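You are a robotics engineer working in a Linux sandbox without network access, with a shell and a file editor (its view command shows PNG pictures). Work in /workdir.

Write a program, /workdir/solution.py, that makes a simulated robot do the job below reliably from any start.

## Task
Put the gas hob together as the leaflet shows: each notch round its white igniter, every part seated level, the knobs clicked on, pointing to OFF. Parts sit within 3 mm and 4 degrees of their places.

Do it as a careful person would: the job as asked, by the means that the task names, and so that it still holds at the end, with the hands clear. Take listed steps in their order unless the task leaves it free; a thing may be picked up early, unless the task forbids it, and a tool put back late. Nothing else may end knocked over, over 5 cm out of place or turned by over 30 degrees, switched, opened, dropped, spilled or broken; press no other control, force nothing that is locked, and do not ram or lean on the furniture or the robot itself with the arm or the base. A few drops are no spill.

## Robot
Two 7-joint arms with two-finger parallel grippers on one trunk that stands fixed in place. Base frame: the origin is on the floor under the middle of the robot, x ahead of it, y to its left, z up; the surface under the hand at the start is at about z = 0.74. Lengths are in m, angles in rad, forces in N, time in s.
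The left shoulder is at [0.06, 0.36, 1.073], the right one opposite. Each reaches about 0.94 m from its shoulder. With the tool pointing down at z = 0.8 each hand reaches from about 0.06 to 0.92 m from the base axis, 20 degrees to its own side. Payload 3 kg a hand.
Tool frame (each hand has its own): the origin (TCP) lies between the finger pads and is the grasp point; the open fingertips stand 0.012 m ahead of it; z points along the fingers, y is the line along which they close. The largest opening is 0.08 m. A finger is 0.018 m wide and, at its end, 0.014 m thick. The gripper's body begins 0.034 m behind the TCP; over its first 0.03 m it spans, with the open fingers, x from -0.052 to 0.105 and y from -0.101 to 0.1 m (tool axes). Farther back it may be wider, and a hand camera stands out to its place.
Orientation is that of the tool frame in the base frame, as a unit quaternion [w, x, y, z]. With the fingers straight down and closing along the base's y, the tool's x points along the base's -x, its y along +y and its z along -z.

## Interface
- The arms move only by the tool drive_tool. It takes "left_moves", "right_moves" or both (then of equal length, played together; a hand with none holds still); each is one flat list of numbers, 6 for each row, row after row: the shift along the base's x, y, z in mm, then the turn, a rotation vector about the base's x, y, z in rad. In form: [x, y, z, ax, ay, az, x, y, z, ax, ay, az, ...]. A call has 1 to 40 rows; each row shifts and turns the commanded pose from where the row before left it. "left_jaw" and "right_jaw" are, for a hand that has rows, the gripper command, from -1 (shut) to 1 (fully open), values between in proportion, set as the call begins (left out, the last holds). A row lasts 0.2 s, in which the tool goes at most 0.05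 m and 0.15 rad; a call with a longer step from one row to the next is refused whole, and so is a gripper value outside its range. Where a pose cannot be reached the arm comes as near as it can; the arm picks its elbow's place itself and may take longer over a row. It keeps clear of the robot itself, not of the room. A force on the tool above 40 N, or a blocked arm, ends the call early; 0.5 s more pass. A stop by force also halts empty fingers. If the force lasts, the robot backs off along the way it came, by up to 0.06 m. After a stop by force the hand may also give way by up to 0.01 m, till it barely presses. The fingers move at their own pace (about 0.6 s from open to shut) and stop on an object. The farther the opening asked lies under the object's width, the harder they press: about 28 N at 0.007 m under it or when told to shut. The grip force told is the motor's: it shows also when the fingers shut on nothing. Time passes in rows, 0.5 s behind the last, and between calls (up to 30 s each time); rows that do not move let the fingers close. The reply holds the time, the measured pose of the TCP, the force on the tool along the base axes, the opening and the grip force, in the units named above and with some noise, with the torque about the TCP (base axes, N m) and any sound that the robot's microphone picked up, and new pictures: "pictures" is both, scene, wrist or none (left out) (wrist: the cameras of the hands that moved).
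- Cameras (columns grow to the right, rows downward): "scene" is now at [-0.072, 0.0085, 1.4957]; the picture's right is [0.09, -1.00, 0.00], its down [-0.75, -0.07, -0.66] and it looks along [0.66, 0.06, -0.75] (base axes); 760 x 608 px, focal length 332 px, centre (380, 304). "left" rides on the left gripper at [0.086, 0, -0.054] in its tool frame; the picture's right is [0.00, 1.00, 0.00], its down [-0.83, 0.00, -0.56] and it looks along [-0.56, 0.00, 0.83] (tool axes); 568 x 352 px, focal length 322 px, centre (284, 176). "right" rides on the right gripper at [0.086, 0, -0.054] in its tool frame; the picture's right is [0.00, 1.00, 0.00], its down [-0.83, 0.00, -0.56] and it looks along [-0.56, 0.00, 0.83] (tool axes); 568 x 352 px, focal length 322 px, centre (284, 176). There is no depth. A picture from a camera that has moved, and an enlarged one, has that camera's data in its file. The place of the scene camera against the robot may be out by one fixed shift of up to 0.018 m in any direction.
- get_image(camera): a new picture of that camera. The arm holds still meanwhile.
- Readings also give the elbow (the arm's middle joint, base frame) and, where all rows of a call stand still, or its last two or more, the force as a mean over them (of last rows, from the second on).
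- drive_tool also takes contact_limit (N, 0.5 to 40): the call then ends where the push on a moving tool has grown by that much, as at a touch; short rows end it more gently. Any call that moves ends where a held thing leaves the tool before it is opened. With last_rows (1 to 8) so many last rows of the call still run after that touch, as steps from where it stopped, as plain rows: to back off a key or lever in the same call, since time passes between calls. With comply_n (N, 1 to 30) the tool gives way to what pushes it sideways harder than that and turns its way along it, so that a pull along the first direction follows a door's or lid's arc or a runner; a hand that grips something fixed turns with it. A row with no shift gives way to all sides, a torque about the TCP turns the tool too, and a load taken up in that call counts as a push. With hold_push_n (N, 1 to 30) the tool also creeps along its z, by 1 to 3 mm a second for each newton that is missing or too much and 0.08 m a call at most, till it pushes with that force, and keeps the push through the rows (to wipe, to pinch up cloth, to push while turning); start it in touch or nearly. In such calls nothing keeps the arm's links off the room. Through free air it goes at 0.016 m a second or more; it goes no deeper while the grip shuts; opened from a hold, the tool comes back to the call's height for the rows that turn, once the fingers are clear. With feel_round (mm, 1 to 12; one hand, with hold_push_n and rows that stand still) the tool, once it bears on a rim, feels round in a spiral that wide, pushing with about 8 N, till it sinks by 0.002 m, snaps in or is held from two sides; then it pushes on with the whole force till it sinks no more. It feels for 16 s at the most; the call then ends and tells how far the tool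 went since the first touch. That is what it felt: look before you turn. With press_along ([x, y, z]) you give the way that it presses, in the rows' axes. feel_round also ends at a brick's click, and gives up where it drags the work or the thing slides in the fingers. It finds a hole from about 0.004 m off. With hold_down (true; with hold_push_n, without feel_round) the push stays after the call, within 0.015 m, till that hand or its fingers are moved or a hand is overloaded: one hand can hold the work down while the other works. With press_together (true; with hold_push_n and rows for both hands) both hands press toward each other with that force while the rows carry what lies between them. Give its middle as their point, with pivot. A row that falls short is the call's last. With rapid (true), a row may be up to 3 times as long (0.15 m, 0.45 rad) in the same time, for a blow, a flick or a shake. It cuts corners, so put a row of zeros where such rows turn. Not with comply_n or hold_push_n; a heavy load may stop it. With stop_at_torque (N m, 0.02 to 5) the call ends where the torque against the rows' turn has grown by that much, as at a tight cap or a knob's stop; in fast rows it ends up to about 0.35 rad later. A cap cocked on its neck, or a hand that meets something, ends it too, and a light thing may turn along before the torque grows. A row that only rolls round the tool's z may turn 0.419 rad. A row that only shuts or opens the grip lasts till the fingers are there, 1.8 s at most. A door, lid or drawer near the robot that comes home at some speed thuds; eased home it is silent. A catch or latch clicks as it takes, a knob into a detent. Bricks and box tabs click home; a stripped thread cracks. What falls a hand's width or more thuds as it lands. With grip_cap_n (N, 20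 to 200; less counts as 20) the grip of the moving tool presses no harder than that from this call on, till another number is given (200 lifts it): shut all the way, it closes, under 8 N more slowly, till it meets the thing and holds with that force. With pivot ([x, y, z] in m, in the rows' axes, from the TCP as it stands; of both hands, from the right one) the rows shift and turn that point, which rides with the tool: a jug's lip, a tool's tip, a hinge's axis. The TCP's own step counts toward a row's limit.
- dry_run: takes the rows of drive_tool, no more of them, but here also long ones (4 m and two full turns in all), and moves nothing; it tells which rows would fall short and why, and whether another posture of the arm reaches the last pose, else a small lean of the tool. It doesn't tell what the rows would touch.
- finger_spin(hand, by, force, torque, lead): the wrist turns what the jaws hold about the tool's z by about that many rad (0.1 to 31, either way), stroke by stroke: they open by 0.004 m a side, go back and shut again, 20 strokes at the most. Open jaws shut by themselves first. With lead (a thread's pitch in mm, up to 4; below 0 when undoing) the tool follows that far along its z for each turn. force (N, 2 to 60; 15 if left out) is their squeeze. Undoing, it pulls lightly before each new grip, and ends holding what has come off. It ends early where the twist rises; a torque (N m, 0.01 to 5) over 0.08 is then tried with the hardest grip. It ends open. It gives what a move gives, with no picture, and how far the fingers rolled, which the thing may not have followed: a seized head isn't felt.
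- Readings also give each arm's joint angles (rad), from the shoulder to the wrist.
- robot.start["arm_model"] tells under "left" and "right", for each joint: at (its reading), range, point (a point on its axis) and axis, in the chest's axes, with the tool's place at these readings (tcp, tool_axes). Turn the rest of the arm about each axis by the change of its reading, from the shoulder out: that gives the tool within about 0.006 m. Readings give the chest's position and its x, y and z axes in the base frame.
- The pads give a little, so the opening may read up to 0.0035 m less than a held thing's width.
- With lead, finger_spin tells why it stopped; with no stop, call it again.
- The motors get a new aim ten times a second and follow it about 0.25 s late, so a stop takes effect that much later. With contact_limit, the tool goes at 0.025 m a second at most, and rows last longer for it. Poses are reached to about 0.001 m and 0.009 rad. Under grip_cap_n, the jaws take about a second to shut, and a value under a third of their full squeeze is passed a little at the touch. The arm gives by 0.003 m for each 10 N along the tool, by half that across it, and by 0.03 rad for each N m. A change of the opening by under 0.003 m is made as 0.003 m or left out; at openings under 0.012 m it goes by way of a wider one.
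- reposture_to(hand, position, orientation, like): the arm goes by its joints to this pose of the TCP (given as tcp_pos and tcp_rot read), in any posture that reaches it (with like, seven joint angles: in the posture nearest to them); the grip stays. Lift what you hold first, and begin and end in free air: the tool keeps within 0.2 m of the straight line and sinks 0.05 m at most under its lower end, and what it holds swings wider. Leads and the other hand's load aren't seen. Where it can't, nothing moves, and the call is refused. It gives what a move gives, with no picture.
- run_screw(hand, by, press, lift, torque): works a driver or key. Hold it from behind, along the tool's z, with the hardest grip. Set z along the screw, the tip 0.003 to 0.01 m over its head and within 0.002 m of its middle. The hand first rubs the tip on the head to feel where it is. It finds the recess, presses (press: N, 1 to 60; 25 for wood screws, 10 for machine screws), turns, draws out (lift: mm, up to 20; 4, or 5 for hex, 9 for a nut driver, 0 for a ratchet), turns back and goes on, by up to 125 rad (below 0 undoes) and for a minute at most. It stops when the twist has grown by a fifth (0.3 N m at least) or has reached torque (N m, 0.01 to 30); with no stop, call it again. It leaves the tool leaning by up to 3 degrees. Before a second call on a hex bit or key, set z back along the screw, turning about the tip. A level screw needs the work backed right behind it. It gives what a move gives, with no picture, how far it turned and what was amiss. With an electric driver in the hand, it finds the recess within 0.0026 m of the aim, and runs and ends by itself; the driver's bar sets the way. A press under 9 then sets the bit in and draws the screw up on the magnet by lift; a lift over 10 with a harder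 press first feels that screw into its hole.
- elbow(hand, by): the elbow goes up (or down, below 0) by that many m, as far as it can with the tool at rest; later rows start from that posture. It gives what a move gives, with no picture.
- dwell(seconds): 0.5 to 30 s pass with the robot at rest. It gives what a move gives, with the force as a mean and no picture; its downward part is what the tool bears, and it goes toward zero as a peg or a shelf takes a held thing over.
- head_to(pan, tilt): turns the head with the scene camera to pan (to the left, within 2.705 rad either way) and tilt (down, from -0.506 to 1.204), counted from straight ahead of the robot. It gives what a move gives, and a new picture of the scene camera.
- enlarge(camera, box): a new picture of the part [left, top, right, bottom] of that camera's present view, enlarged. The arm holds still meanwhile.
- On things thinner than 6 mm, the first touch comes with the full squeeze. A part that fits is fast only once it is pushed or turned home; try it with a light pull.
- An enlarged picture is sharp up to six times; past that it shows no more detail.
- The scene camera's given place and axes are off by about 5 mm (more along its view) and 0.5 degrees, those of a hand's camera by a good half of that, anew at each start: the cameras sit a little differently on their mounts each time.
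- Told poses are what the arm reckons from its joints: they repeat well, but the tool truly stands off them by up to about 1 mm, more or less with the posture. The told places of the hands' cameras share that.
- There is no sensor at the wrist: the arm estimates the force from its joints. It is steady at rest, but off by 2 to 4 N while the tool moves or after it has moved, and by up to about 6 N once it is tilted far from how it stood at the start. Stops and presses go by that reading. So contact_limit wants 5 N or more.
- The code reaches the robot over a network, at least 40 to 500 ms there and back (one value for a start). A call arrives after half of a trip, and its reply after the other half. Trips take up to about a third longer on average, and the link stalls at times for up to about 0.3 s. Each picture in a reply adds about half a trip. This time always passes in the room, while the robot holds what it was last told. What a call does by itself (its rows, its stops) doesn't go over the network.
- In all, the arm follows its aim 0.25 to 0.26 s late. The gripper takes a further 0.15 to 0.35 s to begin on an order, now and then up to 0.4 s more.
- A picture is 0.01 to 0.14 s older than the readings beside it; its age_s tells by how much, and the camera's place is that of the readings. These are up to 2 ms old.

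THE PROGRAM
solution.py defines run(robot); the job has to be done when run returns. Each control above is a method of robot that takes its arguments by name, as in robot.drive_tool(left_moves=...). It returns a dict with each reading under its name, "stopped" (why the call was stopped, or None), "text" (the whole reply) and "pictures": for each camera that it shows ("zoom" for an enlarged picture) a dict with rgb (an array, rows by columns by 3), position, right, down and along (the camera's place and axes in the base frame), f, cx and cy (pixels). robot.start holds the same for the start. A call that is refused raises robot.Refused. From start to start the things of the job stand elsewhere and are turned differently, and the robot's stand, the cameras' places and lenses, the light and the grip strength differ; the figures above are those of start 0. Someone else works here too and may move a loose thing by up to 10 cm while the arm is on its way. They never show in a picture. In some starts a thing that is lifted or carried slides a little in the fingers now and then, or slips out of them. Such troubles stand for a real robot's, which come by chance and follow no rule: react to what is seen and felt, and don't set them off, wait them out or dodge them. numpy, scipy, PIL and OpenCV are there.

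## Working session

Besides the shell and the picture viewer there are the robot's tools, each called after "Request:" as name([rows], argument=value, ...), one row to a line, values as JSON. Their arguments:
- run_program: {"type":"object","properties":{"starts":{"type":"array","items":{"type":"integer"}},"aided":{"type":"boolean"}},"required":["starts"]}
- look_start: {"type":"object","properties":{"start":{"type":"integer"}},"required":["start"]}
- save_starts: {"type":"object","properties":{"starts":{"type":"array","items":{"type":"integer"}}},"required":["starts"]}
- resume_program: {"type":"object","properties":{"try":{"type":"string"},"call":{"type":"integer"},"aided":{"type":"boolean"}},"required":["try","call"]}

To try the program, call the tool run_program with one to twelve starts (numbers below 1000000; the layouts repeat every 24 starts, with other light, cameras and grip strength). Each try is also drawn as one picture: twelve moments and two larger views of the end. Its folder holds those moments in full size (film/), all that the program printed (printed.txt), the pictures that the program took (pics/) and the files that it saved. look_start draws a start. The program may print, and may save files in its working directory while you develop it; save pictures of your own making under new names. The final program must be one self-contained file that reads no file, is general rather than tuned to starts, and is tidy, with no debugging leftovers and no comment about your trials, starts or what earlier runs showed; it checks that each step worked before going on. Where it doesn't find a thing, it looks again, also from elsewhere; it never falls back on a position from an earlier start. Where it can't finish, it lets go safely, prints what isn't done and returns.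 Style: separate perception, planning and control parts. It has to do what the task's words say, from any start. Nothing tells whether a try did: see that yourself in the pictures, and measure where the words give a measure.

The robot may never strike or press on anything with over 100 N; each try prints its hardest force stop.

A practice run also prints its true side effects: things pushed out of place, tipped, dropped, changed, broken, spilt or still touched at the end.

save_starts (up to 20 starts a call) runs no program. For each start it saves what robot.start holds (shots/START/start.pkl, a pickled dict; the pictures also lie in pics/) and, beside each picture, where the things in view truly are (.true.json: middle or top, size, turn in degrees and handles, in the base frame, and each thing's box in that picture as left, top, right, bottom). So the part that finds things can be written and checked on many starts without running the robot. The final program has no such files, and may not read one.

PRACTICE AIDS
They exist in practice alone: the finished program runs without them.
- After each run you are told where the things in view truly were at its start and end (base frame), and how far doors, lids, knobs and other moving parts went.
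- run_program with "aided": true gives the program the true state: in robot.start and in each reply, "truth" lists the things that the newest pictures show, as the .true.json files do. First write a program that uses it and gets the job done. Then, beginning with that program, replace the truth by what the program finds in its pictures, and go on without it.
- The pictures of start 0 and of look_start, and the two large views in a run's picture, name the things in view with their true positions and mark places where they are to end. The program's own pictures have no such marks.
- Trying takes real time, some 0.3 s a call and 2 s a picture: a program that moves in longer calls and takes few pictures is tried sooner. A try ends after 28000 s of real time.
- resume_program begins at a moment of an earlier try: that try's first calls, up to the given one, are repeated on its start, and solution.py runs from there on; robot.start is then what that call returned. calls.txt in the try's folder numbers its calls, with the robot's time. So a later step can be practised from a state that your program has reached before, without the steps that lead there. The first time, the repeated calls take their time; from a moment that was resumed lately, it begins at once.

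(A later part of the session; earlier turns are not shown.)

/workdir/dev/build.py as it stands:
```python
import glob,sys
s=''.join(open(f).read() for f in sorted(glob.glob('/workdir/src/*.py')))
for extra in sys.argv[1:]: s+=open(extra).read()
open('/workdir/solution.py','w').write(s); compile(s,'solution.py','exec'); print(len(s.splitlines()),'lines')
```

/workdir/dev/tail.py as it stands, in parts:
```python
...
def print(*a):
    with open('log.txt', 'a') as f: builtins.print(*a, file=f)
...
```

```bash
cd /workdir && for s in 0 1; do cut -c1-200 runs/015_start$s/log.txt | grep -v calib; echo; done
```

```text
    [20] drive_tool stopped=row 13 (left hand): touch []
    [32] drive_tool stopped=row 13 (right hand): touch []
found 19 []
===== brass flame ring Grip(width=52, free=42, tips=9.5, offset=0, step=0.2617993877991494, lean=0.7853981633974483)
    [37] fit brass flame ring q0.66 s0.78 d[-0.72  0.45  0.23  0.19 -0.18  0.  ] fit-true [0.55 2.5  0.12] yaw 0.0/-101.0 t0 z[0.74, 0.756]
[37] t=101 TAKE left brass flame ring at 781.6 658.5 740.1 y0.0 t0.2 cost 0.3 lean 8 head 15 -> None
    opening 52.2 grasp miss [-0.66  0.69 -0.26  0.25 -0.18 -0.12]
   gripped true-nominal [-0.34 -0.3  -0.13] 0 open 52.2 [-0.9  0.4  0.2]
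   lifted true-nominal [-0.6  -0.62 -0.33] 0 open 52.2 [-0.2 -0.3 -2.7]
   dwelt true-nominal [-0.6  -0.62 -0.23] 0 open 52.2 [-0.1 -0.4 -2.6]
   moved true-nominal [-0.48 -0.69  0.27] 0 open 52.2 [-0.1 -0.8 -2.1]
    [51] fit brass flame ring q0.68 s0.56 d[-0.09  0.94  0.6   0.15  0.04  0.  ] fit-true [0.39 1.61 0.33] yaw -0.1/-100.0 t0 z[0.76, 0.777]
===== brass flame ring Grip(width=14, free=24, tips=9.5, offset=47, step=0.2617993877991494, lean=0.7853981633974483)
    [56] fit brass flame ring q0.64 s0.78 d[ 0.11  1.31 -0.15 -0.03  0.09 -0.  ] fit-true [ 0.58  1.82 -0.13] yaw -0.0/-100.0 t0 z[0.74, 0.756]
[56] t=143 TAKE left brass flame ring at 781.6 660.8 739.9 y-0.0 t0.2 cost 0.0 lean 0 head -30 -> None
    opening 14.6 grasp miss [-0.2   0.46  0.23  0.17  0.19  0.2 ]
   gripped true-nominal [-0.74 -1.09  0.12] 0 open 14.6 [ 0.   0.1 -0.3]
   lifted true-nominal [-1.23 -1.22  0.22] 0 open 14.4 [-0.4  0.  -3.8]
   dwelt true-nominal [-1.23 -1.32  0.22] 0 open 14.4 [-0.4  0.1 -3.8]
   moved true-nominal [-0.78 -0.7   0.07] 0 open 14.4 [-0.3  0.3 -1.7]
    [70] fit brass flame ring q0.73 s0.45 d[-0.39  1.    0.29 -0.32  0.11  0.  ] fit-true [0.4  1.74 0.22] yaw -0.4/-100.0 t0 z[0.76, 0.776]
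===== brass flame ring Grip(width=14, free=24, tips=2, offset=47, step=0.2617993877991494, lean=0.7853981633974483)
    [75] fit brass flame ring q0.64 s0.76 d[-0.38  1.29 -0.    0.    0.14  0.  ] fit-true [0.76 2.2  0.22] yaw 0.2/-99.0 t0 z[0.74, 0.756]
[75] t=179 TAKE left brass flame ring at 781.8 662.2 740.2 y0.2 t0.3 cost 0.0 lean 0 head -30 -> None
    opening 14.6 grasp miss [ 0.64 -0.02 -0.12 -0.11  0.03  0.09]
   gripped true-nominal [ 0.09 -1.46 -0.21] 0 open 14.6 [ 0.2  0.6 -0.3]
   lifted true-nominal [-0.5  -1.14  0.07] 0 open 14.6 [ 0.3  0.2 -4.4]
   dwelt true-nominal [-0.52 -1.19 -0.02] 0 open 14.6 [ 0.3  0.2 -4.4]
   moved true-nominal [-0.44 -1.59 -0.43] 0 open 14.6 [-0.3 -0.6 -3.6]
    [89] fit brass flame ring q0.73 s0.35 d[ 0.58  0.16  0.34 -0.43  0.08 -0.  ] fit-true [1.03 1.81 0.77] yaw 0.3/-99.0 t0 z[0.76, 0.777]
===== black ring cap Grip(width=22, free=26, tips=1.5, offset=45, step=0.2617993877991494, lean=0.7853981633974483)
    [94] fit black ring cap q0.52 s0.82 d[-0.09  0.86  0.25  0.02 -0.02 -0.  ] fit-true [0.09 2.41 0.91] yaw 0.0/-100.0 t0 z[0.74, 0.751]
[94] t=216 TAKE left black ring cap at 636.1 692.4 740.4 y0.0 t0.1 cost 0.0 lean 0 head 0 -> None
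    opening 20.5 grasp miss [-0.1  -0.32  0.29 -0.34 -0.11  0.11]
   gripped true-nominal [-1.09 -1.09  0.09] 0 open 20.5 [-0.1  0.4  0.5]
   lifted true-nominal [-0.95 -0.71  0.1 ] 0 open 20.5 [-0.3  0.3 -1.8]
   dwelt true-nominal [-1.15 -1.62 -0.19] 0 open 20.5 [-0.3  0.6 -2. ]
   moved true-nominal [-0.02 -0.79 -3.81] 2 open 20.5 [-0.9  0.9 -2.3]
    [107] fit black ring cap q0.54 s0.52 d[ 0.22  0.48 -3.51 -1.49  0.58  0.  ] fit-true [0.3  1.42 0.3 ] yaw 0.1/-101.0 t2 z[0.755, 0.769]
    [108] drive_tool stopped=row 12 (left hand): touch []
===== black ring cap Grip(width=41.5, free=34, tips=1.5, offset=0, step=0.2617993877991494, lean=0.7853981633974483)
    [112] fit black ring cap q0.54 s0.84 d[-0.04  0.89 -2.75 -0.16 -0.1  -0.  ] fit-true [0.27 1.96 0.82] yaw 0.1/-101.0 t0 z[0.74, 0.751]
[112] t=251 TAKE left black ring cap at 636.3 693.0 740.3 y0.1 t0.5 cost 0.0 lean 0 head -0 -> None
    opening 41.0 grasp miss [0.31 0.1  0.08 0.34 0.23 0.23]
   gripped true-nominal [-0.27 -0.06  0.18] 0 open 41.0 [-1.   0.2 -0.2]
   lifted true-nominal [ 0.03 -0.75 -0.52] 0 open 41.0 [-0.7  0.6 -2.2]
   dwelt true-nominal [-0.09 -0.85 -0.52] 0 open 41.2 [-0.7  0.6 -2.3]
   moved true-nominal [-0.17  0.25 -0.22] 0 open 41.2 [-1.   0.4 -1.7]
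    [126] fit black ring cap q0.53 s0.48 d[ 0.03  1.72  0.57 -0.14  0.28  0.  ] fit-true [0.23 1.48 0.8 ] yaw 0.1/-101.0 t0 z[0.76, 0.771]
===== coffee pot ring Grip(width=5.5, free=16, tips=5.5, offset=38.3, step=1.5707963267948966, lean=0.2617993877991494)
    [131] fit coffee pot ring q0.70 s1.00 d[ 0.2   1.23 -0.46  0.08 -0.07  0.  ] fit-true [ 0.13  2.3  -0.1 ] yaw 1.4/-89.0 t0 z[0.74, 0.752]
[131] t=292 TAKE left coffee pot ring at 483.1 644.3 739.9 y0.8 t0.1 cost 0.0 lean 0 head 1 -> None
    opening 5.6 grasp miss [0.11 0.35 0.1  0.11 0.12 0.21]
   gripped true-nominal [-0.15 -0.6   0.1 ] 0 open 5.6 [-0.7  0.8  0.5]
   lifted true-nominal [-0.37 -0.3   0.1 ] 0 open 5.6 [-0.1  0.4 -2. ]
   dwelt true-nominal [-0.47 -0.3   0.1 ] 0 open 5.6 [-0.1  0.5 -1.9]
   moved true-nominal [-0.07 -0.1  -0.1 ] 0 open 5.6 [-0.9  0.2 -2.5]
    [145] fit coffee pot ring q0.69 s0.72 d[ 0.47  1.4  -0.14  0.43  0.01 -0.  ] fit-true [ 0.55  1.46 -0.04] yaw 0.8/-89.0 t0 z[0.76, 0.772]
    [146] drive_tool stopped=row 12 (left hand): touch []

    [18] drive_tool stopped=row 12 (left hand): touch []
    [30] drive_tool stopped=row 17 (right hand): touch []
found 19 []
===== brass flame ring Grip(width=14, free=24, tips=1.5, offset=47, step=0.2617993877991494, lean=0.7853981633974483)
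    [35] fit brass flame ring q0.54 s0.61 d[-1.41  0.04 -0.79  0.15  0.05  0.  ] fit-true [ 0.94 -1.24 -0.67] yaw 0.0/-105.0 t0 z[0.74, 0.756]
[35] t=93 TAKE left brass flame ring at 867.9 639.8 739.3 y0.0 t0.1 cost 4.0 lean 30 head -135 -> None
    opening 14.0 grasp miss [ 0.51  0.29 -0.13  0.12  0.17  0.22]
   gripped true-nominal [1.95 2.35 0.67] 0 open 14.0 [ 1.2 -0.5  0.9]
   lifted true-nominal [2.25 3.43 1.13] 0 open 14.0 [ 0.4  2.5 -2.8]
   dwelt true-nominal [2.12 3.5  1.12] 0 open 14.0 [ 0.5  2.6 -2.8]
   moved true-nominal [1.75 2.53 0.73] 0 open 14.0 [ 0.5  2.2 -2.4]
    [47] fit brass flame ring q0.70 s0.38 d[ 2.56  2.    0.39 -0.05  0.22 -0.  ] fit-true [ 0.85 -0.52 -0.35] yaw -0.1/-101.0 t0 z[0.76, 0.777]
===== brass flame ring Grip(width=50, free=36, tips=1.5, offset=0, step=0.2617993877991494, lean=0.7853981633974483)
    [52] fit brass flame ring q0.77 s0.64 d[ 2.57  2.39 -0.34  0.01 -0.02 -0.  ] fit-true [ 1.22 -0.09 -0.69] yaw -0.0/-101.0 t0 z[0.74, 0.756]
[52] t=125 TAKE left brass flame ring at 871.2 641.9 739.3 y-0.0 t0.1 cost 6.5 lean 30 head -150 -> None
    [58] drive_tool stopped=row 1 (left hand): the force on the tool passed its limit at 40 N (the readings are from after the stop) []
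    opening 50.8 grasp miss [-0.32 -0.22 -0.5  -0.08  0.24 -0.32]
   gripped true-nominal [-1.23  0.11  0.69] 0 open 50.8 [ 1.   1.6 -0.1]
   lifted true-nominal [ 0.87  0.91 -6.01] 14 open 47.9 [ 1.   1.1 -3.1]
   dwelt true-nominal [ 0.87  0.81 -6.01] 14 open 47.9 [ 0.8  1.2 -3.4]
   moved true-nominal [ 11.77   3.71 -19.21] 0 open 48.6 [ 2.5  0.5 -1. ]
    [66] fit brass flame ring q0.14 s0.31 d[-1.87 -1.97 -0.14  0.35 -0.56  0.  ] fit-true [-13.72  -5.74  19.07] yaw -0.0/-104.0 t0 z[0.74, 0.756]
    [67] drive_tool stopped=row 4 (left hand): touch []
```

```bash
cd /workdir && for s in 2 3; do cut -c1-200 runs/015_start$s/log.txt | grep -v calib; echo; done
```

```text
    [20] drive_tool stopped=row 16 (left hand): touch []
    [31] drive_tool stopped=row 17 (right hand): touch []
found 19 []
    [35] fit knob bezel q0.56 s0.83 d[ 0.98 -0.79  0.   -0.03 -0.   -0.  ] fit-true [0.05 1.26 0.11] yaw -0.0/-125.0 t0 z[0.74, 0.748]
[35] t=98 TAKE left knob bezel at 457.1 -253.7 740.1 y-0.0 t0.0 cost 0.0 lean 0 head -0 -> left bezel
    opening 44.7 grasp miss [ 0.15 -0.26  0.39  0.    0.    0.  ]
    [43] fit knob bezel q0.54 s0.65 d[ 0.87  0.39 -0.7  -0.29 -0.18  0.  ] fit-true [ 0.91  1.01 -0.19] yaw -0.0/-129.0 t0 z[0.814, 0.822]
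    [43] fit hob q0.64 s0.06 d[-0.19 -0.51  0.02  0.05  0.02 -0.09] 
    [48] drive_tool stopped=row 16 (left hand): touch []
knob bezel touched True height -0.9565384290737278 [-0.6  0.3  0.5]
    [52] fit knob bezel q0.56 s0.69 d[ 0.29  0.58 -1.1   0.35 -1.79  0.  ] fit-true [ 0.91  1.21 -1.69] yaw 0.0/-130.0 t0 z[0.78, 0.788]
   after 0.5643336367221565 [ 0.53  0.62 -2.06  0.3  -1.6   0.25]
    [54] fit knob bezel q0.44 s0.83 d[ 1.22 -0.83 -0.63 -0.03  0.09 -0.  ] fit-true [ 0.53  0.88 -0.55] yaw -0.0/-93.0 t0 z[0.74, 0.748]
[54] t=131 TAKE left knob bezel at 444.5 -176.1 739.4 y-0.0 t0.1 cost 0.1 lean 0 head -45 -> middle bezel
    opening 43.8 grasp miss [-0.82  0.52  0.65 -0.04 -0.11 -0.18]
    [62] fit knob bezel q0.48 s0.62 d[ 1.21  1.1  -0.1   0.38 -0.5   0.  ] fit-true [ 1.27  0.86 -1.35] yaw 89.8/-2.0 t0 z[0.814, 0.823]
    [62] fit hob q0.58 s0.07 d[-0.11 -0.13  0.03 -0.04  0.07  0.07] 
    [67] drive_tool stopped=row 15 (left hand): touch []
knob bezel touched True height -1.163234086082654 [0.1 0.7 1.9]
    [71] fit knob bezel q0.49 s0.82 d[-0.78  0.02  0.78  0.65  0.17  0.  ] fit-true [ 0.57  1.21 -0.1 ] yaw 89.8/-2.0 t0 z[0.78, 0.788]
   after 0.4873795355954657 [-0.44 -0.29 -0.38  0.81  0.22 -0.07]
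    [74] fit knob bezel q0.52 s0.83 d[ 0.66 -1.87 -0.6  -0.08  0.04 -0.  ] fit-true [-0.45  0.08 -0.33] yaw -0.0/-100.0 t0 z[0.74, 0.748]
[74] t=167 TAKE right knob bezel at 490.5 -364.9 739.7 y-0.0 t0.1 cost 0.0 lean 0 head 0 -> right bezel
    opening 44.1 grasp miss [ 0.25 -0.28  0.03  0.46 -0.46  0.  ]
    [80] fit knob bezel q0.45 s0.64 d[ 0.7   1.25  0.1   0.53 -0.04  0.  ] fit-true [ 0.41  0.91 -0.13] yaw 45.0/-56.0 t1 z[0.815, 0.824]
    [80] fit hob q0.46 s0.09 d[-0.44 -0.51  0.03 -0.02  0.08 -0.  ] 
    [85] drive_tool stopped=row 17 (right hand): touch []
knob bezel touched True height -0.8050264394947604 [-0.7  0.3 -1. ]
    [89] fit knob bezel q0.45 s0.82 d[-0.54 -0.51  0.85  0.84  0.93 -0.  ] fit-true [-0.09 -0.09  0.43] yaw 45.0/-56.0 t0 z[0.78, 0.788]
   after 0.4518109360098411 [0.27 0.61 0.05 1.06 0.59 0.18]
    [92] fit control knob q0.57 s0.70 d[ 1.55 -1.33 -0.9   0.02  0.07 -0.  ] 
[92] t=206 TAKE left control knob at 545.4 -292.0 739.0 y-8.8 t0.1 cost 1.1 lean 15 head -54 -> left knob
    opening 35.1 grasp miss [ 0.28  0.03  0.75 -0.06 -0.27  0.48]
    [100] fit control knob q0.64 s0.63 d[ 0.74  0.96 -1.    1.19  0.8   0.  ] 
    [100] fit hob q0.40 s0.32 d[ 0.55 -0.79 -1.03  0.07  0.09  0.07] 
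    [105] drive_tool stopped=row 11 (left hand): touch []
control knob touched True height 2.1090290945122714 [ 0.4 -0.1  1.3]
   knob -0.8909709054877313 [-6.8 -1.5 28.7]
SETBACK the left hand didn't arrive (out of reach)
    [110] fit control knob q0.54 s0.76 d[-0.47  0.75  0.8  -0.12  0.05 -0.  ] 
[110] t=242 TAKE left control knob at 521.1 320.8 787.5 y2.4 t0.9 cost 0.0 lean 0 head 0 -> left knob
    opening 36.0 grasp miss [-0.41 -0.76  0.02 -0.11 -0.23 -0.02]
    [118] fit control knob q0.64 s0.61 d[ 0.29  0.79 -1.29 -0.92  0.58  0.  ] 
    [118] fit hob q0.44 s0.07 d[ 0.05 -0.18 -0.43  0.05  0.03 -0.1 ] 
    [123] drive_tool stopped=row 10 (left hand): touch []
control knob touched True height 1.1493979823721245 [-1.7  0.   2.6]
    [124] drive_tool stopped=row 20 (left hand): touch []
   knob -0.6506020176278993 [-0.6  0.   1. ]
    [128] fit control knob q0.57 s0.76 d[-0.24  0.14  0.57  0.04 -0.68  0.  ] 
   after 0.5710813465044827 [ 0.07 -0.12 -0.08 -0.09 -0.34  0.51]
    [131] fit control knob q0.61 s0.75 d[ 0.75 -1.01 -1.17  0.03  0.05 -0.  ] 
[131] t=278 TAKE right control knob at 564.7 -365.0 738.5 y-28.1 t0.1 cost 0.1 lean 0 head -13 -> middle knob
    opening 35.1 grasp miss [-0.61  0.11  0.04  0.11 -0.01 -0.31]
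    [139] fit control knob q0.56 s0.56 d[ 0.05  0.43  1.1   0.43 -0.48 -0.  ] 
    [139] fit hob q0.50 s0.11 d[-0.1  -0.86 -0.72  0.1   0.02 -0.07] 
    [144] drive_tool stopped=row 13 (right hand): touch []
control knob touched True height 1.7930250283507698 [-2.2  1.5 -0.7]
   knob -0.30697497164922094 [-6.5 -5.  18.4]
SETBACK the right hand didn't arrive (out of reach)
    [150] fit control knob q0.58 s0.75 d[-0.02  0.49  0.3  -0.09 -0.01  0.  ] 
[150] t=322 TAKE left control knob at 521.1 251.0 787.7 y-1.5 t0.5 cost 0.0 lean 0 head -0 -> middle knob
    opening 36.0 grasp miss [ 0.45 -1.06  0.13  0.    0.11  0.09]
    [158] fit control knob q0.65 s0.62 d[ 0.57  1.09 -0.89 -0.59 -0.12 -0.  ] 
    [158] fit hob q0.50 s0.07 d[ 0.22 -0.12 -0.33  0.09  0.02 -0.07] 
    [163] drive_tool stopped=row 11 (left hand): touch []
control knob touched True height 1.754017790791429 [-0.9 -0.2  1.9]
    [164] drive_tool stopped=row 20 (left hand): touch []
   knob -0.4459822092085508 [-0.4 -0.1  0.9]
    [168] fit control knob q0.56 s0.77 d[-0.59 -0.53  0.34 -0.5  -0.25  0.  ] 
   after 0.5588563507657415 [ 0.16 -0.34 -0.11 -0.51 -0.33 -0.09]
    [171] fit control knob q0.66 s0.75 d[ 0.07 -0.04 -0.14  0.2  -0.11 -0.  ] 
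[171] t=360 TAKE right control knob at 528.1 -436.4 739.5 y82.4 t0.3 cost 0.1 lean 0 head 84 -> right knob
    opening 36.0 grasp miss [ 0.55  0.16  1.1  -0.08  0.09 -0.3 ]
    [179] fit control knob q0.58 s0.63 d[-0.31  0.44  0.17 -0.03 -0.04 -0.  ] 
    [179] fit hob q0.45 s0.12 d[-0.05 -0.96 -0.02 -0.03  0.05 -0.14] 
    [184] drive_tool stopped=row 16 (right hand): touch []
control knob touched True height 1.2258534742015659 [-0.7  1.2 -1.1]
   knob -0.47414652579846894 [-8.4 -7.  21.4]
SETBACK the right hand didn't arrive (out of reach)
    [190] fit control knob q0.56 s0.61 d[-0.25  0.51 -0.15 -0.03 -0.02  0.  ] 
[190] t=402 TAKE left control knob at 520.8 180.8 787.6 y5.3 t0.5 cost 0.0 lean 0 head -0 -> right knob
    opening 36.0 grasp miss [-0.08 -0.77  0.07 -0.23 -0.01  0.07]
    [198] fit control knob q0.61 s0.63 d[ 0.45  0.43 -1.11 -0.24  0.67  0.  ] 
    [198] fit hob q0.48 s0.13 d[ 0.37 -0.26 -0.27 -0.    0.07 -0.09] 
    [203] drive_tool stopped=row 13 (left hand): touch []
control knob touched True height 1.560281853073331 [0.1 0.8 1.3]
    [204] drive_tool stopped=row 20 (left hand): touch []
   knob -0.6397181469266489 [0.2 0.5 1.2]
    [208] fit control knob q0.57 s0.63 d[ 0.04  0.1   0.02 -0.34 -0.48 -0.  ] 
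   after 0.5707374417740078 [ 0.69 -0.16 -0.62 -0.42 -0.58 -0.7 ]

    [20] drive_tool stopped=row 16 (left hand): touch []
    [31] drive_tool stopped=row 14 (right hand): touch []
found 19 []
    [34] fit large burner crown q0.52 s0.89 d[-0.37 -0.96  0.14 -0.14 -0.05 -0.  ] fit-true [ 0.44 -0.13  0.2 ] yaw -26.7/-128.0 t0 z[0.74, 0.76]
[34] t=92 TAKE right large burner crown at 640.5 -365.1 740.2 y-26.8 t0.1 cost 0.0 lean 0 head -27 -> large burner crown
    opening 58.3 grasp miss [-0.27 -0.56  0.6   0.14  0.08 -0.29]
    [42] fit large burner crown q0.56 s0.69 d[ 0.33 -0.03 -0.19  0.09 -0.14  0.  ] fit-true [ 0.73  0.47 -0.19] yaw 11.5/-90.0 t0 z[0.816, 0.837]
    [42] fit hob q0.54 s0.09 d[-0.1  -0.3   0.2  -0.01 -0.01  0.02] 
    [46] drive_tool stopped=row 16 (right hand): touch []
large burner crown touched True height -0.4842907566003918 [-0.4 -1.   0. ]
    [50] fit large burner crown q0.47 s0.89 d[-0.6  -0.04 -0.01 -0.33  0.18 -0.  ] fit-true [ 0.88 -0.38  0.09] yaw 11.3/-90.0 t0 z[0.782, 0.802]
   after 0.46764410565431414 [ 0.52  0.42 -0.5  -0.41 -0.04 -0.07]
    [52] fit small burner crown q0.51 s0.89 d[-0.26 -0.87 -0.09 -0.09 -0.04  0.  ] fit-true [ 0.52 -0.05  0.06] yaw -46.2/-148.0 t0 z[0.74, 0.76]
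[52] t=123 TAKE right small burner crown at 646.5 -508.0 740.1 y-46.5 t0.1 cost 0.0 lean 0 head -46 -> small burner crown
    opening 44.2 grasp miss [ 1.06 -0.66  0.74  0.03  0.36 -0.03]
    [60] fit small burner crown q0.57 s0.64 d[ 0.65  0.01 -0.04 -0.54 -0.16 -0.  ] fit-true [ 1.15  0.19 -0.29] yaw 11.0/-90.0 t0 z[0.817, 0.837]
    [60] fit hob q0.53 s0.10 d[-0.12 -0.18  0.1  -0.03  0.03  0.02] 
    [65] drive_tool stopped=row 14 (right hand): touch []
small burner crown touched True height -0.4422091332473288 [-0.2 -1.6  2.4]
    [69] fit small burner crown q0.45 s0.90 d[ 0.19 -0.05 -0.07  0.05 -0.05  0.  ] fit-true [0.52 0.27 0.05] yaw 11.6/-89.0 t0 z[0.782, 0.802]
   after 0.4506653444754183 [ 0.14 -0.74 -0.5   0.26  0.18 -0.48]
    [71] fit large burner cap q0.71 s0.69 d[-0.19 -0.56 -0.23 -0.09  0.07 -0.  ] fit-true [ 1.18  0.3  -1.67] yaw -0.0/-83.0 t0 z[0.74, 0.752]
[71] t=156 TAKE right large burner cap at 751.2 -415.7 739.8 y-0.0 t0.2 cost 0.5 lean 0 head 0 -> large burner cap
    opening 66.8 grasp miss [ 0.34 -0.1  -0.03 -0.23  0.   -0.34]
    [76] fit large burner cap q0.57 s0.61 d[ 0.74  0.24  0.44  0.11 -1.17  0.  ] fit-true [ 1.66  0.1  -0.63] yaw 11.7/-71.0 t0 z[0.832, 0.844]
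    [76] fit large burner crown q0.43 s0.54 d[ 0.67  0.33 -0.05  0.02 -0.    0.  ] fit-true [ 1.1  -0.28  0.3 ] yaw 11.3/-90.0 t0 z[0.782, 0.802]
    [81] drive_tool stopped=row 14 (right hand): touch []
large burner cap touched True height -1.1249958780535918 [-0.5 -1.7  0.8]
    [85] fit large burner cap q0.70 s0.69 d[-0.61 -0.02 -0.3  -0.26  0.45  0.  ] fit-true [ 1.2   0.67 -1.62] yaw 11.3/-72.0 t0 z[0.796, 0.808]
   after 0.7029620714177254 [ 0.06 -0.06 -1.42 -0.15  0.47 -0.08]
    [87] fit small burner cap q0.68 s0.71 d[ 0.07 -1.01 -0.54 -0.12 -0.13 -0.  ] fit-true [ 1.23 -0.49 -1.88] yaw -0.0/-104.0 t0 z[0.74, 0.752]
[87] t=184 TAKE right small burner cap at 884.2 -396.5 739.6 y-0.0 t0.1 cost 2.7 lean 15 head -15 -> small burner cap
    opening 53.0 grasp miss [-0.13  0.49 -0.04 -0.06  0.17 -0.2 ]
    [95] fit small burner cap q0.47 s0.65 d[ 0.47 -0.24  1.66  0.24 -0.5   0.  ] fit-true [ 0.62  1.13 -0.52] yaw 86.5/-18.0 t0 z[0.833, 0.845]
    [95] fit small burner crown q0.46 s0.81 d[ 0.5  -0.68 -0.16  0.01 -0.02 -0.  ] fit-true [0.93 0.59 0.19] yaw 11.3/-89.0 t0 z[0.782, 0.802]
    [100] drive_tool stopped=row 12 (right hand): touch []
small burner cap touched True height 0.18667209272971164 [ 0.1 -1.6  2. ]
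    [104] fit small burner cap q0.72 s0.71 d[ 0.    0.27 -2.06  0.16  0.1  -0.  ] fit-true [ 1.34  2.08 -2.18] yaw 86.0/-18.0 t0 z[0.796, 0.808]
   after 0.7226925773680916 [ 0.42  0.5  -1.87  0.11 -0.05 -0.3 ]
    [107] fit large pan support q0.68 s0.55 d[ 0.09 -0.15 -0.12 -0.08  0.08 -0.05] fit-true [ 0.11 -0.03 -1.59] yaw -4.6/-95.0 t0 z[0.74, 0.795]
[107] t=221 TAKE left large pan support at 504.1 464.0 738.9 y-4.6 t0.0 cost 0.0 lean 0 head -5 -> pan support of the wok burner
    opening 34.3 grasp miss [-0.03 -0.45  0.79  0.36  0.44  0.06]
    [113] fit large pan support q0.62 s0.30 d[-0.02  0.17  0.2   0.06 -0.1   0.01] fit-true [ 0.57  0.61 -1.09] yaw -0.3/-90.0 t1 z[0.812, 0.87]
    [113] fit hob q0.57 s0.19 d[ 0.42  0.07 -0.1  -0.05 -0.04 -0.01] 
    [118] drive_tool stopped=row 16 (left hand): touch []
large pan support touched True height -1.2127590262863697 [-0.4 -0.5  0.3]
    [122] fit large pan support q0.73 s0.54 d[ 0.38  0.02  0.25 -0.    0.1  -0.  ] fit-true [ 0.94  1.   -1.25] yaw -0.3/-90.0 t0 z[0.78, 0.835]
   after 0.7298668305987467 [ 0.23  0.57 -0.97  0.04 -0.05 -0.32]
    [125] fit small pan support q0.73 s0.57 d[ 0.56 -0.18 -0.58 -0.12  0.01 -0.07] fit-true [ 0.84 -0.13 -1.46] yaw 0.2/-90.0 t0 z[0.74, 0.795]
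[125] t=255 TAKE left small pan support at 722.9 450.8 739.0 y0.2 t0.1 cost 0.1 lean 0 head 0 -> pan support of the large burner
    opening 14.3 grasp miss [ 0.33  0.36 -0.64  0.11 -0.23  0.28]
    [133] fit small pan support q0.58 s0.41 d[-0.22 -0.01 -0.1   0.11 -0.23  0.01] fit-true [ 1.03  0.64 -0.75] yaw -0.5/-90.0 t1 z[0.82, 0.878]
    [133] fit hob q0.58 s0.07 d[ 0.56  0.06 -0.11  0.04 -0.01 -0.04] 
    [136] drive_tool stopped=row 19 (left hand): touch []
small pan support touched True height -1.3315134079340263 [-0.7  1.   0.7]
    [140] fit small pan support q0.67 s0.58 d[ 0.43  0.03  0.19 -0.03 -0.15  0.01] fit-true [ 0.58  0.4  -1.47] yaw 0.1/-90.0 t0 z[0.78, 0.835]
   after 0.674079493019739 [ 0.7   0.02 -1.14  0.02 -0.08  0.08]
    [143] fit small pan support q0.58 s0.56 d[ 0.63 -1.31 -0.39  0.02  0.09 -0.04] fit-true [ 0.15 -0.25 -0.81] yaw -9.3/-99.0 t0 z[0.74, 0.795]
[143] t=297 TAKE right small pan support at 856.1 -239.2 739.7 y-9.3 t0.1 cost 0.7 lean 15 head -9 -> pan support of the small burner
    opening 14.3 grasp miss [ 0.29 -0.05  0.49  0.06  0.    0.05]
    [149] fit small pan support q0.47 s0.46 d[ 0.2   0.45  0.37  0.09 -0.08 -0.03] fit-true [ 0.62  0.34 -0.44] yaw -0.2/-90.0 t0 z[0.818, 0.874]
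    [149] fit hob q0.32 s0.19 d[ 0.12  0.19  0.05 -0.04  0.04  0.02] 
    [154] drive_tool stopped=row 18 (right hand): touch []
small pan support touched True height -0.6791166494055645 [-1.1 -1.1  1.3]
    [158] fit small pan support q0.54 s0.55 d[-0.11 -0.31 -0.33 -0.12  0.06  0.02] fit-true [-0.14  0.55 -0.97] yaw 0.3/-90.0 t0 z[0.78, 0.835]
   after 0.5435089837978772 [-0.74 -0.88 -1.01 -0.02 -0.01  0.23]
    [162] fit coffee pot ring q0.75 s1.00 d[ 0.9   0.94 -0.77 -0.12 -0.03  0.  ] fit-true [ 0.35  0.03 -0.49] yaw 5.2/-85.0 t0 z[0.74, 0.752]
[162] t=337 TAKE left coffee pot ring at 415.3 676.0 739.5 y5.4 t0.0 cost 0.0 lean 0 head 5 -> coffee pot ring
    opening 5.5 grasp miss [-0.71  0.01  0.1  -0.35  0.1   0.26]
    [170] fit coffee pot ring q0.70 s0.61 d[ 0.26  0.18  0.2  -0.11 -0.11  0.  ] fit-true [ 0.68  0.65 -0.15] yaw 0.1/-90.0 t0 z[0.867, 0.879]
    [170] fit small pan support q0.54 s0.43 d[-0.34 -0.37 -0.9   0.04 -0.01  0.14] fit-true [ 0.09  0.89 -1.05] yaw 0.2/-90.0 t0 z[0.78, 0.835]
    [175] drive_tool stopped=row 12 (left hand): touch []
coffee pot ring touched True height -1.9384416087547818 [-1.8  0.8  1.3]
    [179] fit coffee pot ring q0.62 s1.00 d[ 0.03 -0.44 -1.13 -0.51  0.36 -0.  ] fit-true [ 0.77  0.36 -0.56] yaw 0.2/-90.0 t0 z[0.829, 0.841]
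   after 0.6224601773164526 [-0.39 -0.66 -3.02 -0.42  0.27  0.28]
```

```bash
cd /workdir && sed -n '103,108p' runs/015_start2/calls.txt | cut -c1-200
cat > dev/exp2.py <<'E'

def run(robot):
    r = robot.drive_tool(left_moves=[0,0,0,0,0,0])
    print(r['text']); print(list(r.keys()))
    def step(dz, n=1):
        r = robot.drive_tool(left_moves=[0,0,dz,0,0,0]*n+[0]*12)
        extra = [l for l in r['text'].splitlines() if not l.startswith(('left_','right_','clock','chest','head'))]
        print('%.1f' % (r['left_tcp_pos'][2]*1000), r['left_force'], r['left_opening'], extra)
    for k in range(16): step(-1)
    step(4, 4)
    for k in range(12): step(1)
E
python3 dev/build.py dev/tail.py dev/exp2.py
```

```text
103 225.8 s drive_tool
104 226.8 s drive_tool
105 229.8 s drive_tool
106 234.4 s drive_tool
107 236.6 s drive_tool
108 238.1 s drive_tool
1498 lines
```

Request:
resume_program(try="015_start2", call=105)

```text
start 2: the program ran to its end; ended at 269 s after 30 calls; force stops 0; side effects: hob knob0 is still touched; picture: runs/016_start2/film.png
truly, at the start (base frame, m): wok burner base middle [0.667, -0.18, 0.752], turned -66.0 degrees; brass flame ring middle [0.835, 0.728, 0.748], turned -97.0 degrees; black ring cap middle [0.699, 0.71, 0.745], turned -89.0 degrees; brass inner crown middle [0.441, -0.117, 0.749], turned -89.0 degrees; wok burner cap middle [0.535, -0.142, 0.746], turned -99.0 degrees; large burner crown middle [0.69, -0.315, 0.75], turned -128.0 degrees; large burner cap middle [0.816, -0.397, 0.746], turned -101.0 degrees; small burner crown middle [0.672, -0.453, 0.75], turned -151.0 degrees; small burner cap middle [0.911, -0.374, 0.746], turned -81.0 degrees; knob bezel middle [0.444, -0.177, 0.744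], turned -93.0 degrees; knob bezel middle [0.457, -0.255, 0.744], turned -125.0 degrees; knob bezel middle [0.491, -0.365, 0.744], turned -100.0 degrees; large pan support middle [0.593, 0.499, 0.768], turned -86.0 degrees; small pan support middle [0.865, 0.503, 0.768], turned -80.0 degrees; small pan support middle [0.905, -0.205, 0.768], turned -105.0 degrees; coffee pot ring middle [0.514, 0.704, 0.746], turned -112.0 degrees
truly, at the end (base frame, m): wok burner base middle [0.667, -0.18, 0.752], turned -66.0 degrees; brass flame ring middle [0.835, 0.728, 0.748], turned -97.0 degrees; black ring cap middle [0.699, 0.71, 0.745], turned -89.0 degrees; brass inner crown middle [0.441, -0.117, 0.749], turned -89.0 degrees; wok burner cap middle [0.535, -0.142, 0.746], turned -99.0 degrees; large burner crown middle [0.69, -0.315, 0.75], turned -128.0 degrees; large burner cap middle [0.816, -0.397, 0.746], turned -101.0 degrees; small burner crown middle [0.672, -0.453, 0.75], turned -151.0 degrees; small burner cap middle [0.911, -0.374, 0.746], turned -81.0 degrees; knob bezel middle [0.519, 0.249, 0.784], turned -2.0 degrees; knob bezel middle [0.52, 0.32, 0.784], turned -130.0 degrees; knob bezel middle [0.52, 0.181, 0.784], turned -56.0 degrees; large pan support middle [0.593, 0.499, 0.768], turned -86.0 degrees; small pan support middle [0.865, 0.503, 0.768], turned -80.0 degrees; small pan support middle [0.905, -0.205, 0.768], turned -105.0 degrees; coffee pot ring middle [0.514, 0.704, 0.746], turned -112.0 degrees
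```

```bash
cd /workdir && cut -c1-260 runs/016_start2/log.txt; ls runs/016_start2 runs/015_start2; ls runs/015_start2/pics | sed -n '1,200p' | grep -v json | tr '\n' ' '
```

```text
clock: 230.7
left_tcp_pos: [0.5203, 0.3193, 0.8133]
left_tcp_rot: [0.138, 0.359, 0.922, -0.049]
left_force: [0.5, 0.0, 1.0]
left_mean force: [0.55, -0.09, 1.09]
left_wrist_torque: [-0.07, 0.27, 0.25]
left_opening: 0.0351
left_finger_force: 31.2
left_joint angles: [-0.513, 0.339, 0.588, 2.632, 0.346, -0.003, -1.061]
left_elbow: [0.2301, 0.4031, 1.3479]
right_tcp_pos: [0.4501, -0.5506, 1.1505]
right_tcp_rot: [0.0, -0.001, 1.0, 0.001]
right_force: [-0.9, 0.3, -0.7]
right_mean force: [-0.83, 0.44, -0.48]
right_wrist_torque: [-0.04, -0.01, -0.01]
right_opening: 0.0551
right_finger_force: 0.1
right_joint angles: [-0.284, -0.396, -0.148, 2.274, -0.058, 1.262, -0.405]
right_elbow: [0.012, -0.3591, 1.3962]
left joints allow a turn about the tool's z of: [3.84, -3.84]
chest position: [-0.0, 0.0001, 1.073]
chest axes: [[1.0, 0.0, 0.0], [0.0, 1.0, 0.0], [0.0, 0.0, 1.0]]
head pan, tilt: [0.119, 0.866]
['stopped', 'text', 'clock', 'left_tcp_pos', 'left_tcp_rot', 'left_force', 'left_mean force', 'left_wrist_torque', 'left_opening', 'left_finger_force', 'left_joint angles', 'left_elbow', 'right_tcp_pos', 'right_tcp_rot', 'right_force', 'right_mean force', 'rig
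813.2 [0.5, 0.0, 3.1] 0.0351 ["left joints allow a turn about the tool's z of: [3.84, -3.84]"]
813.1 [-0.6, -0.1, 5.7] 0.0351 ["left joints allow a turn about the tool's z of: [3.84, -3.84]"]
813.0 [-1.5, -0.1, 8.4] 0.0351 ["left joints allow a turn about the tool's z of: [3.84, -3.84]"]
813.0 [-2.3, -0.6, 11.4] 0.0351 ["left joints allow a turn about the tool's z of: [3.84, -3.84]"]
812.9 [-2.6, -0.7, 13.9] 0.0351 ["left joints allow a turn about the tool's z of: [3.84, -3.84]"]
812.8 [-0.9, -0.5, 15.9] 0.0351 ["left joints allow a turn about the tool's z of: [3.84, -3.84]"]
811.7 [-3.3, -0.9, 16.3] 0.0351 ["left joints allow a turn about the tool's z of: [3.84, -3.84]", 'heard: snap']
811.6 [-4.3, -0.8, 19.3] 0.0351 ["left joints allow a turn about the tool's z of: [3.84, -3.84]"]
810.8 [-4.1, -1.2, 19.8] 0.0351 ["left joints allow a turn about the tool's z of: [3.84, -3.84]"]
810.7 [-4.9, -1.5, 22.4] 0.0351 ["left joints allow a turn about the tool's z of: [3.84, -3.84]"]
810.6 [-5.5, -1.4, 24.7] 0.0351 ["left joints allow a turn about the tool's z of: [3.84, -3.84]"]
810.4 [-5.8, -1.6, 26.4] 0.0351 ["left joints allow a turn about the tool's z of: [3.84, -3.84]"]
810.4 [-5.9, -1.2, 27.5] 0.0351 ["left joints allow a turn about the tool's z of: [3.84, -3.84]"]
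810.3 [-6.7, -1.2, 29.9] 0.0351 ["left joints allow a turn about the tool's z of: [3.84, -3.84]"]
806.4 [-3.4, -2.4, 20.3] 0.0357 ["left joints allow a turn about the tool's z of: [3.84, -3.84]"]
806.4 [-6.4, -0.7, 24.8] 0.0351 ["left joints allow a turn about the tool's z of: [3.84, -3.84]"]
806.4 [5.6, 0.5, -16.9] 0.0351 ["left joints allow a turn about the tool's z of: [3.84, -3.84]"]
814.5 [-0.8, -0.4, -0.1] 0.0351 ["left joints allow a turn about the tool's z of: [3.84, -3.665]", 'heard: pop']
815.3 [-0.9, 0.1, -0.6] 0.0351 ["left joints allow a turn about the tool's z of: [3.84, -3.665]"]
816.1 [-1.2, 0.1, -0.3] 0.0351 ["left joints allow a turn about the tool's z of: [3.84, -3.665]"]
817.1 [-0.8, -0.2, -0.3] 0.0351 ["left joints allow a turn about the tool's z of: [3.84, -3.665]"]
818.1 [-0.9, -0.1, -0.3] 0.0351 ["left joints allow a turn about the tool's z of: [3.84, -3.665]"]
819.1 [-0.6, 0.1, 0.0] 0.0351 ["left joints allow a turn about the tool's z of: [3.84, -3.665]"]
820.1 [-0.6, 0.1, -0.2] 0.0351 ["left joints allow a turn about the tool's z of: [3.84, -3.665]"]
821.0 [-0.7, 0.0, -0.5] 0.0351 ["left joints allow a turn about the tool's z of: [3.84, -3.665]"]
821.9 [-0.9, 0.1, -0.3] 0.0351 ["left joints allow a turn about the tool's z of: [3.84, -3.665]"]
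822.8 [-1.0, 0.1, -0.6] 0.0351 ["left joints allow a turn about the tool's z of: [3.84, -3.665]"]
823.5 [-0.9, 0.3, -0.4] 0.0351 ["left joints allow a turn about the tool's z of: [3.84, -3.665]"]
824.7 [-0.9, 0.2, -0.4] 0.0351 ["left joints allow a turn about the tool's z of: [3.84, -3.665]"]
runs/015_start2:
calls.txt
dbg_035.jpg
dbg_043.jpg
dbg_052.jpg
dbg_054.jpg
dbg_062.jpg
dbg_071.jpg
dbg_074.jpg
dbg_080.jpg
dbg_089.jpg
dbg_092.jpg
dbg_100.jpg
dbg_110.jpg
dbg_118.jpg
dbg_128.jpg
dbg_131.jpg
dbg_139.jpg
dbg_150.jpg
dbg_158.jpg
dbg_168.jpg
dbg_171.jpg
dbg_179.jpg
dbg_190.jpg
dbg_198.jpg
dbg_208.jpg
film
film.png
log.txt
pics
printed.txt
solution.py

runs/016_start2:
calls.txt
film
film.png
log.txt
printed.txt
solution.py
000_left.png 000_right.png 000_scene.png 004_scene.png 005_zoom.png 006_zoom.png 007_zoom.png 008_zoom.png 009_zoom.png 010_zoom.png 011_zoom.png 012_zoom.png 013_scene.png 016_left.png 018_left.png 021_left.png 030_right.png 032_right.png 036_right.png 045_left.png 055_left.png 065_left.png 068_left.png 078_left.png 088_left.png 092_right.png 099_right.png 109_right.png 114_left.png 123_left.png 134_left.png 143_left.png 154_left.png 158_right.png 167_right.png 179_left.png 188_left.png 199_left.png 202_right.png 211_right.png 223_left.png 232_left.png 242_left.png 
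```

```bash
cd /workdir && cat > dev/exp2.py <<'E'

def run(robot):
    def step(dz, n=1, pic=False):
        r = robot.drive_tool(left_moves=[0,0,dz,0,0,0]*n+[0]*12, **({'pictures':'wrist'} if pic else {}))
        print('%.1f' % (r['left_tcp_pos'][2]*1000), r['left_force'], r['left_opening'], r.get('heard'), pic)
        return r
    r = step(0, 1, True)
    for k in range(16): r = step(-1, 1, k in (5, 6, 8, 13, 15))
    print([k for k in r.keys() if not k.startswith(('left', 'right'))])
    step(3, 3, True)
    r = robot.drive_tool(left_moves=[0]*30, left_jaw=0.3, pictures='wrist'); print(r['left_tcp_pos'])
E
python3 dev/build.py dev/tail.py dev/exp2.py
```

```text
1498 lines
```

Request:
resume_program(try="015_start2", call=105)

```text
start 2: the program ran to its end; ended at 256 s after 19 calls; force stops 0; side effects: none; picture: runs/017_start2/film.png
truly, at the start (base frame, m): wok burner base middle [0.667, -0.18, 0.752], turned -66.0 degrees; brass flame ring middle [0.835, 0.728, 0.748], turned -97.0 degrees; black ring cap middle [0.699, 0.71, 0.745], turned -89.0 degrees; brass inner crown middle [0.441, -0.117, 0.749], turned -89.0 degrees; wok burner cap middle [0.535, -0.142, 0.746], turned -99.0 degrees; large burner crown middle [0.69, -0.315, 0.75], turned -128.0 degrees; large burner cap middle [0.816, -0.397, 0.746], turned -101.0 degrees; small burner crown middle [0.672, -0.453, 0.75], turned -151.0 degrees; small burner cap middle [0.911, -0.374, 0.746], turned -81.0 degrees; knob bezel middle [0.444, -0.177, 0.744], turned -93.0 degrees; knob bezel middle [0.457, -0.255, 0.744], turned -125.0 degrees; knob bezel middle [0.491, -0.365, 0.744], turned -100.0 degrees; large pan support middle [0.593, 0.499, 0.768], turned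 -86.0 degrees; small pan support middle [0.865, 0.503, 0.768], turned -80.0 degrees; small pan support middle [0.905, -0.205, 0.768], turned -105.0 degrees; coffee pot ring middle [0.514, 0.704, 0.746], turned -112.0 degrees
truly, at the end (base frame, m): wok burner base middle [0.667, -0.18, 0.752], turned -66.0 degrees; brass flame ring middle [0.835, 0.728, 0.748], turned -97.0 degrees; black ring cap middle [0.699, 0.71, 0.745], turned -89.0 degrees; brass inner crown middle [0.441, -0.117, 0.749], turned -89.0 degrees; wok burner cap middle [0.535, -0.142, 0.746], turned -99.0 degrees; large burner crown middle [0.69, -0.315, 0.75], turned -128.0 degrees; large burner cap middle [0.816, -0.397, 0.746], turned -101.0 degrees; small burner crown middle [0.672, -0.453, 0.75], turned -151.0 degrees; small burner cap middle [0.911, -0.374, 0.746], turned -81.0 degrees; knob bezel middle [0.519, 0.249, 0.784], turned -2.0 degrees; knob bezel middle [0.52, 0.32, 0.784], turned -130.0 degrees; knob bezel middle [0.52, 0.181, 0.784], turned -56.0 degrees; large pan support middle [0.593, 0.499, 0.768], turned -86.0 degrees; small pan support middle [0.865, 0.503, 0.768], turned -80.0 degrees; small pan support middle [0.905, -0.205, 0.768], turned -105.0 degrees; coffee pot ring middle [0.514, 0.704, 0.746], turned -112.0 degrees
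```

```bash
cd /workdir && cat runs/017_start2/log.txt; ls runs/017_start2/pics | grep png; python3 - <<'E'
import glob,cv2,numpy as np
fs=sorted(glob.glob('/workdir/runs/017_start2/pics/*left.png'))[-8:]
ims=[cv2.resize(cv2.imread(f)[::-1,::-1][90:270,190:380],None,fx=1.8,fy=1.8,interpolation=cv2.INTER_CUBIC) for f in fs]
for i,f in zip(ims,fs): cv2.putText(i,f[-12:],(3,14),0,0.5,(0,255,255))
cv2.imwrite('/tmp/m.png',np.vstack([np.hstack(ims[:4]),np.hstack(ims[4:])]))
E
```

```text
813.3 [0.5, -0.1, 0.9] 0.0351 None True
813.2 [0.4, -0.1, 2.9] 0.0351 None False
813.1 [-0.4, 0.1, 6.0] 0.0351 None False
813.0 [-1.4, -0.3, 8.6] 0.0351 None False
813.0 [-1.9, -0.4, 11.2] 0.0351 None False
812.9 [-2.7, -0.8, 14.1] 0.0351 None False
812.8 [-1.0, -0.8, 16.1] 0.0351 None True
811.7 [-3.0, -1.0, 17.0] 0.0351 snap True
811.6 [-3.6, -1.4, 19.8] 0.0351 None False
810.9 [-3.7, -1.2, 19.9] 0.0351 None True
810.8 [-4.5, -1.3, 22.2] 0.0351 None False
810.7 [-5.1, -1.4, 25.0] 0.0351 None False
810.3 [-5.5, -1.7, 26.2] 0.0351 None False
810.3 [-6.0, -1.3, 27.2] 0.0351 None False
810.2 [-6.7, -1.6, 29.6] 0.0351 None True
806.4 [-4.6, -2.2, 22.4] 0.0354 None False
806.3 [-5.8, -1.6, 24.3] 0.0351 None True
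['stopped', 'text', 'clock', 'chest position', 'chest axes', 'head pan, tilt', 'pictures']
806.3 [0.3, -0.3, 0.4] 0.0351 None True
[0.5205, 0.319, 0.8064]
132_left.png
138_left.png
140_left.png
142_left.png
147_left.png
149_left.png
151_left.png
152_left.png
```

View /tmp/m.png

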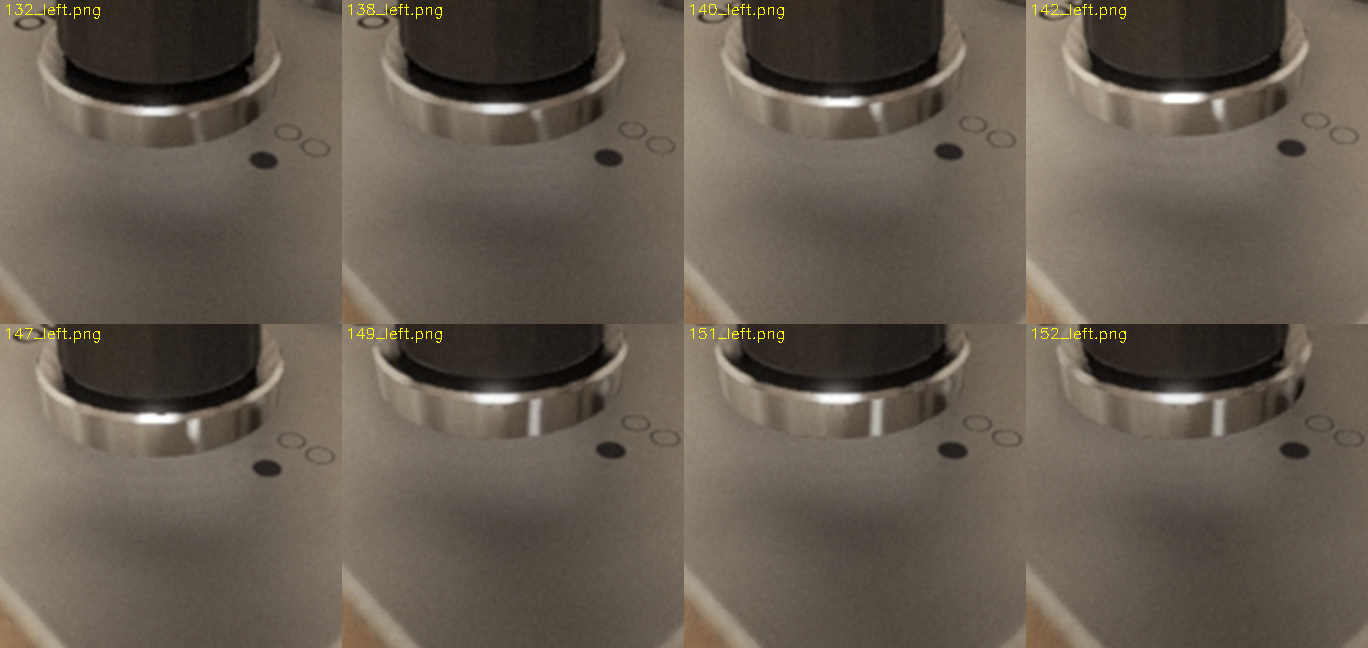

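```bash
cd /workdir && ls runs/015_start2/film; ls pics | head -30; grep -l zoom runs/00*/calls.txt 2>/dev/null | head; for d in runs/00[1-4]*; do echo $d $(ls $d/pics | grep zoom.png | tr '\n' ' '); done
```

```text
00_0s.png
01_12s.png
02_37s.png
03_57s.png
04_113s.png
05_138s.png
06_174s.png
07_206s.png
08_262s.png
09_311s.png
10_389s.png
11_436s.png
runs/002_start1
runs/004_start0 003_zoom.png 004_zoom.png 007_zoom.png 009_zoom.png
```

View /workdir/runs/015_start2/dbg_208.jpg

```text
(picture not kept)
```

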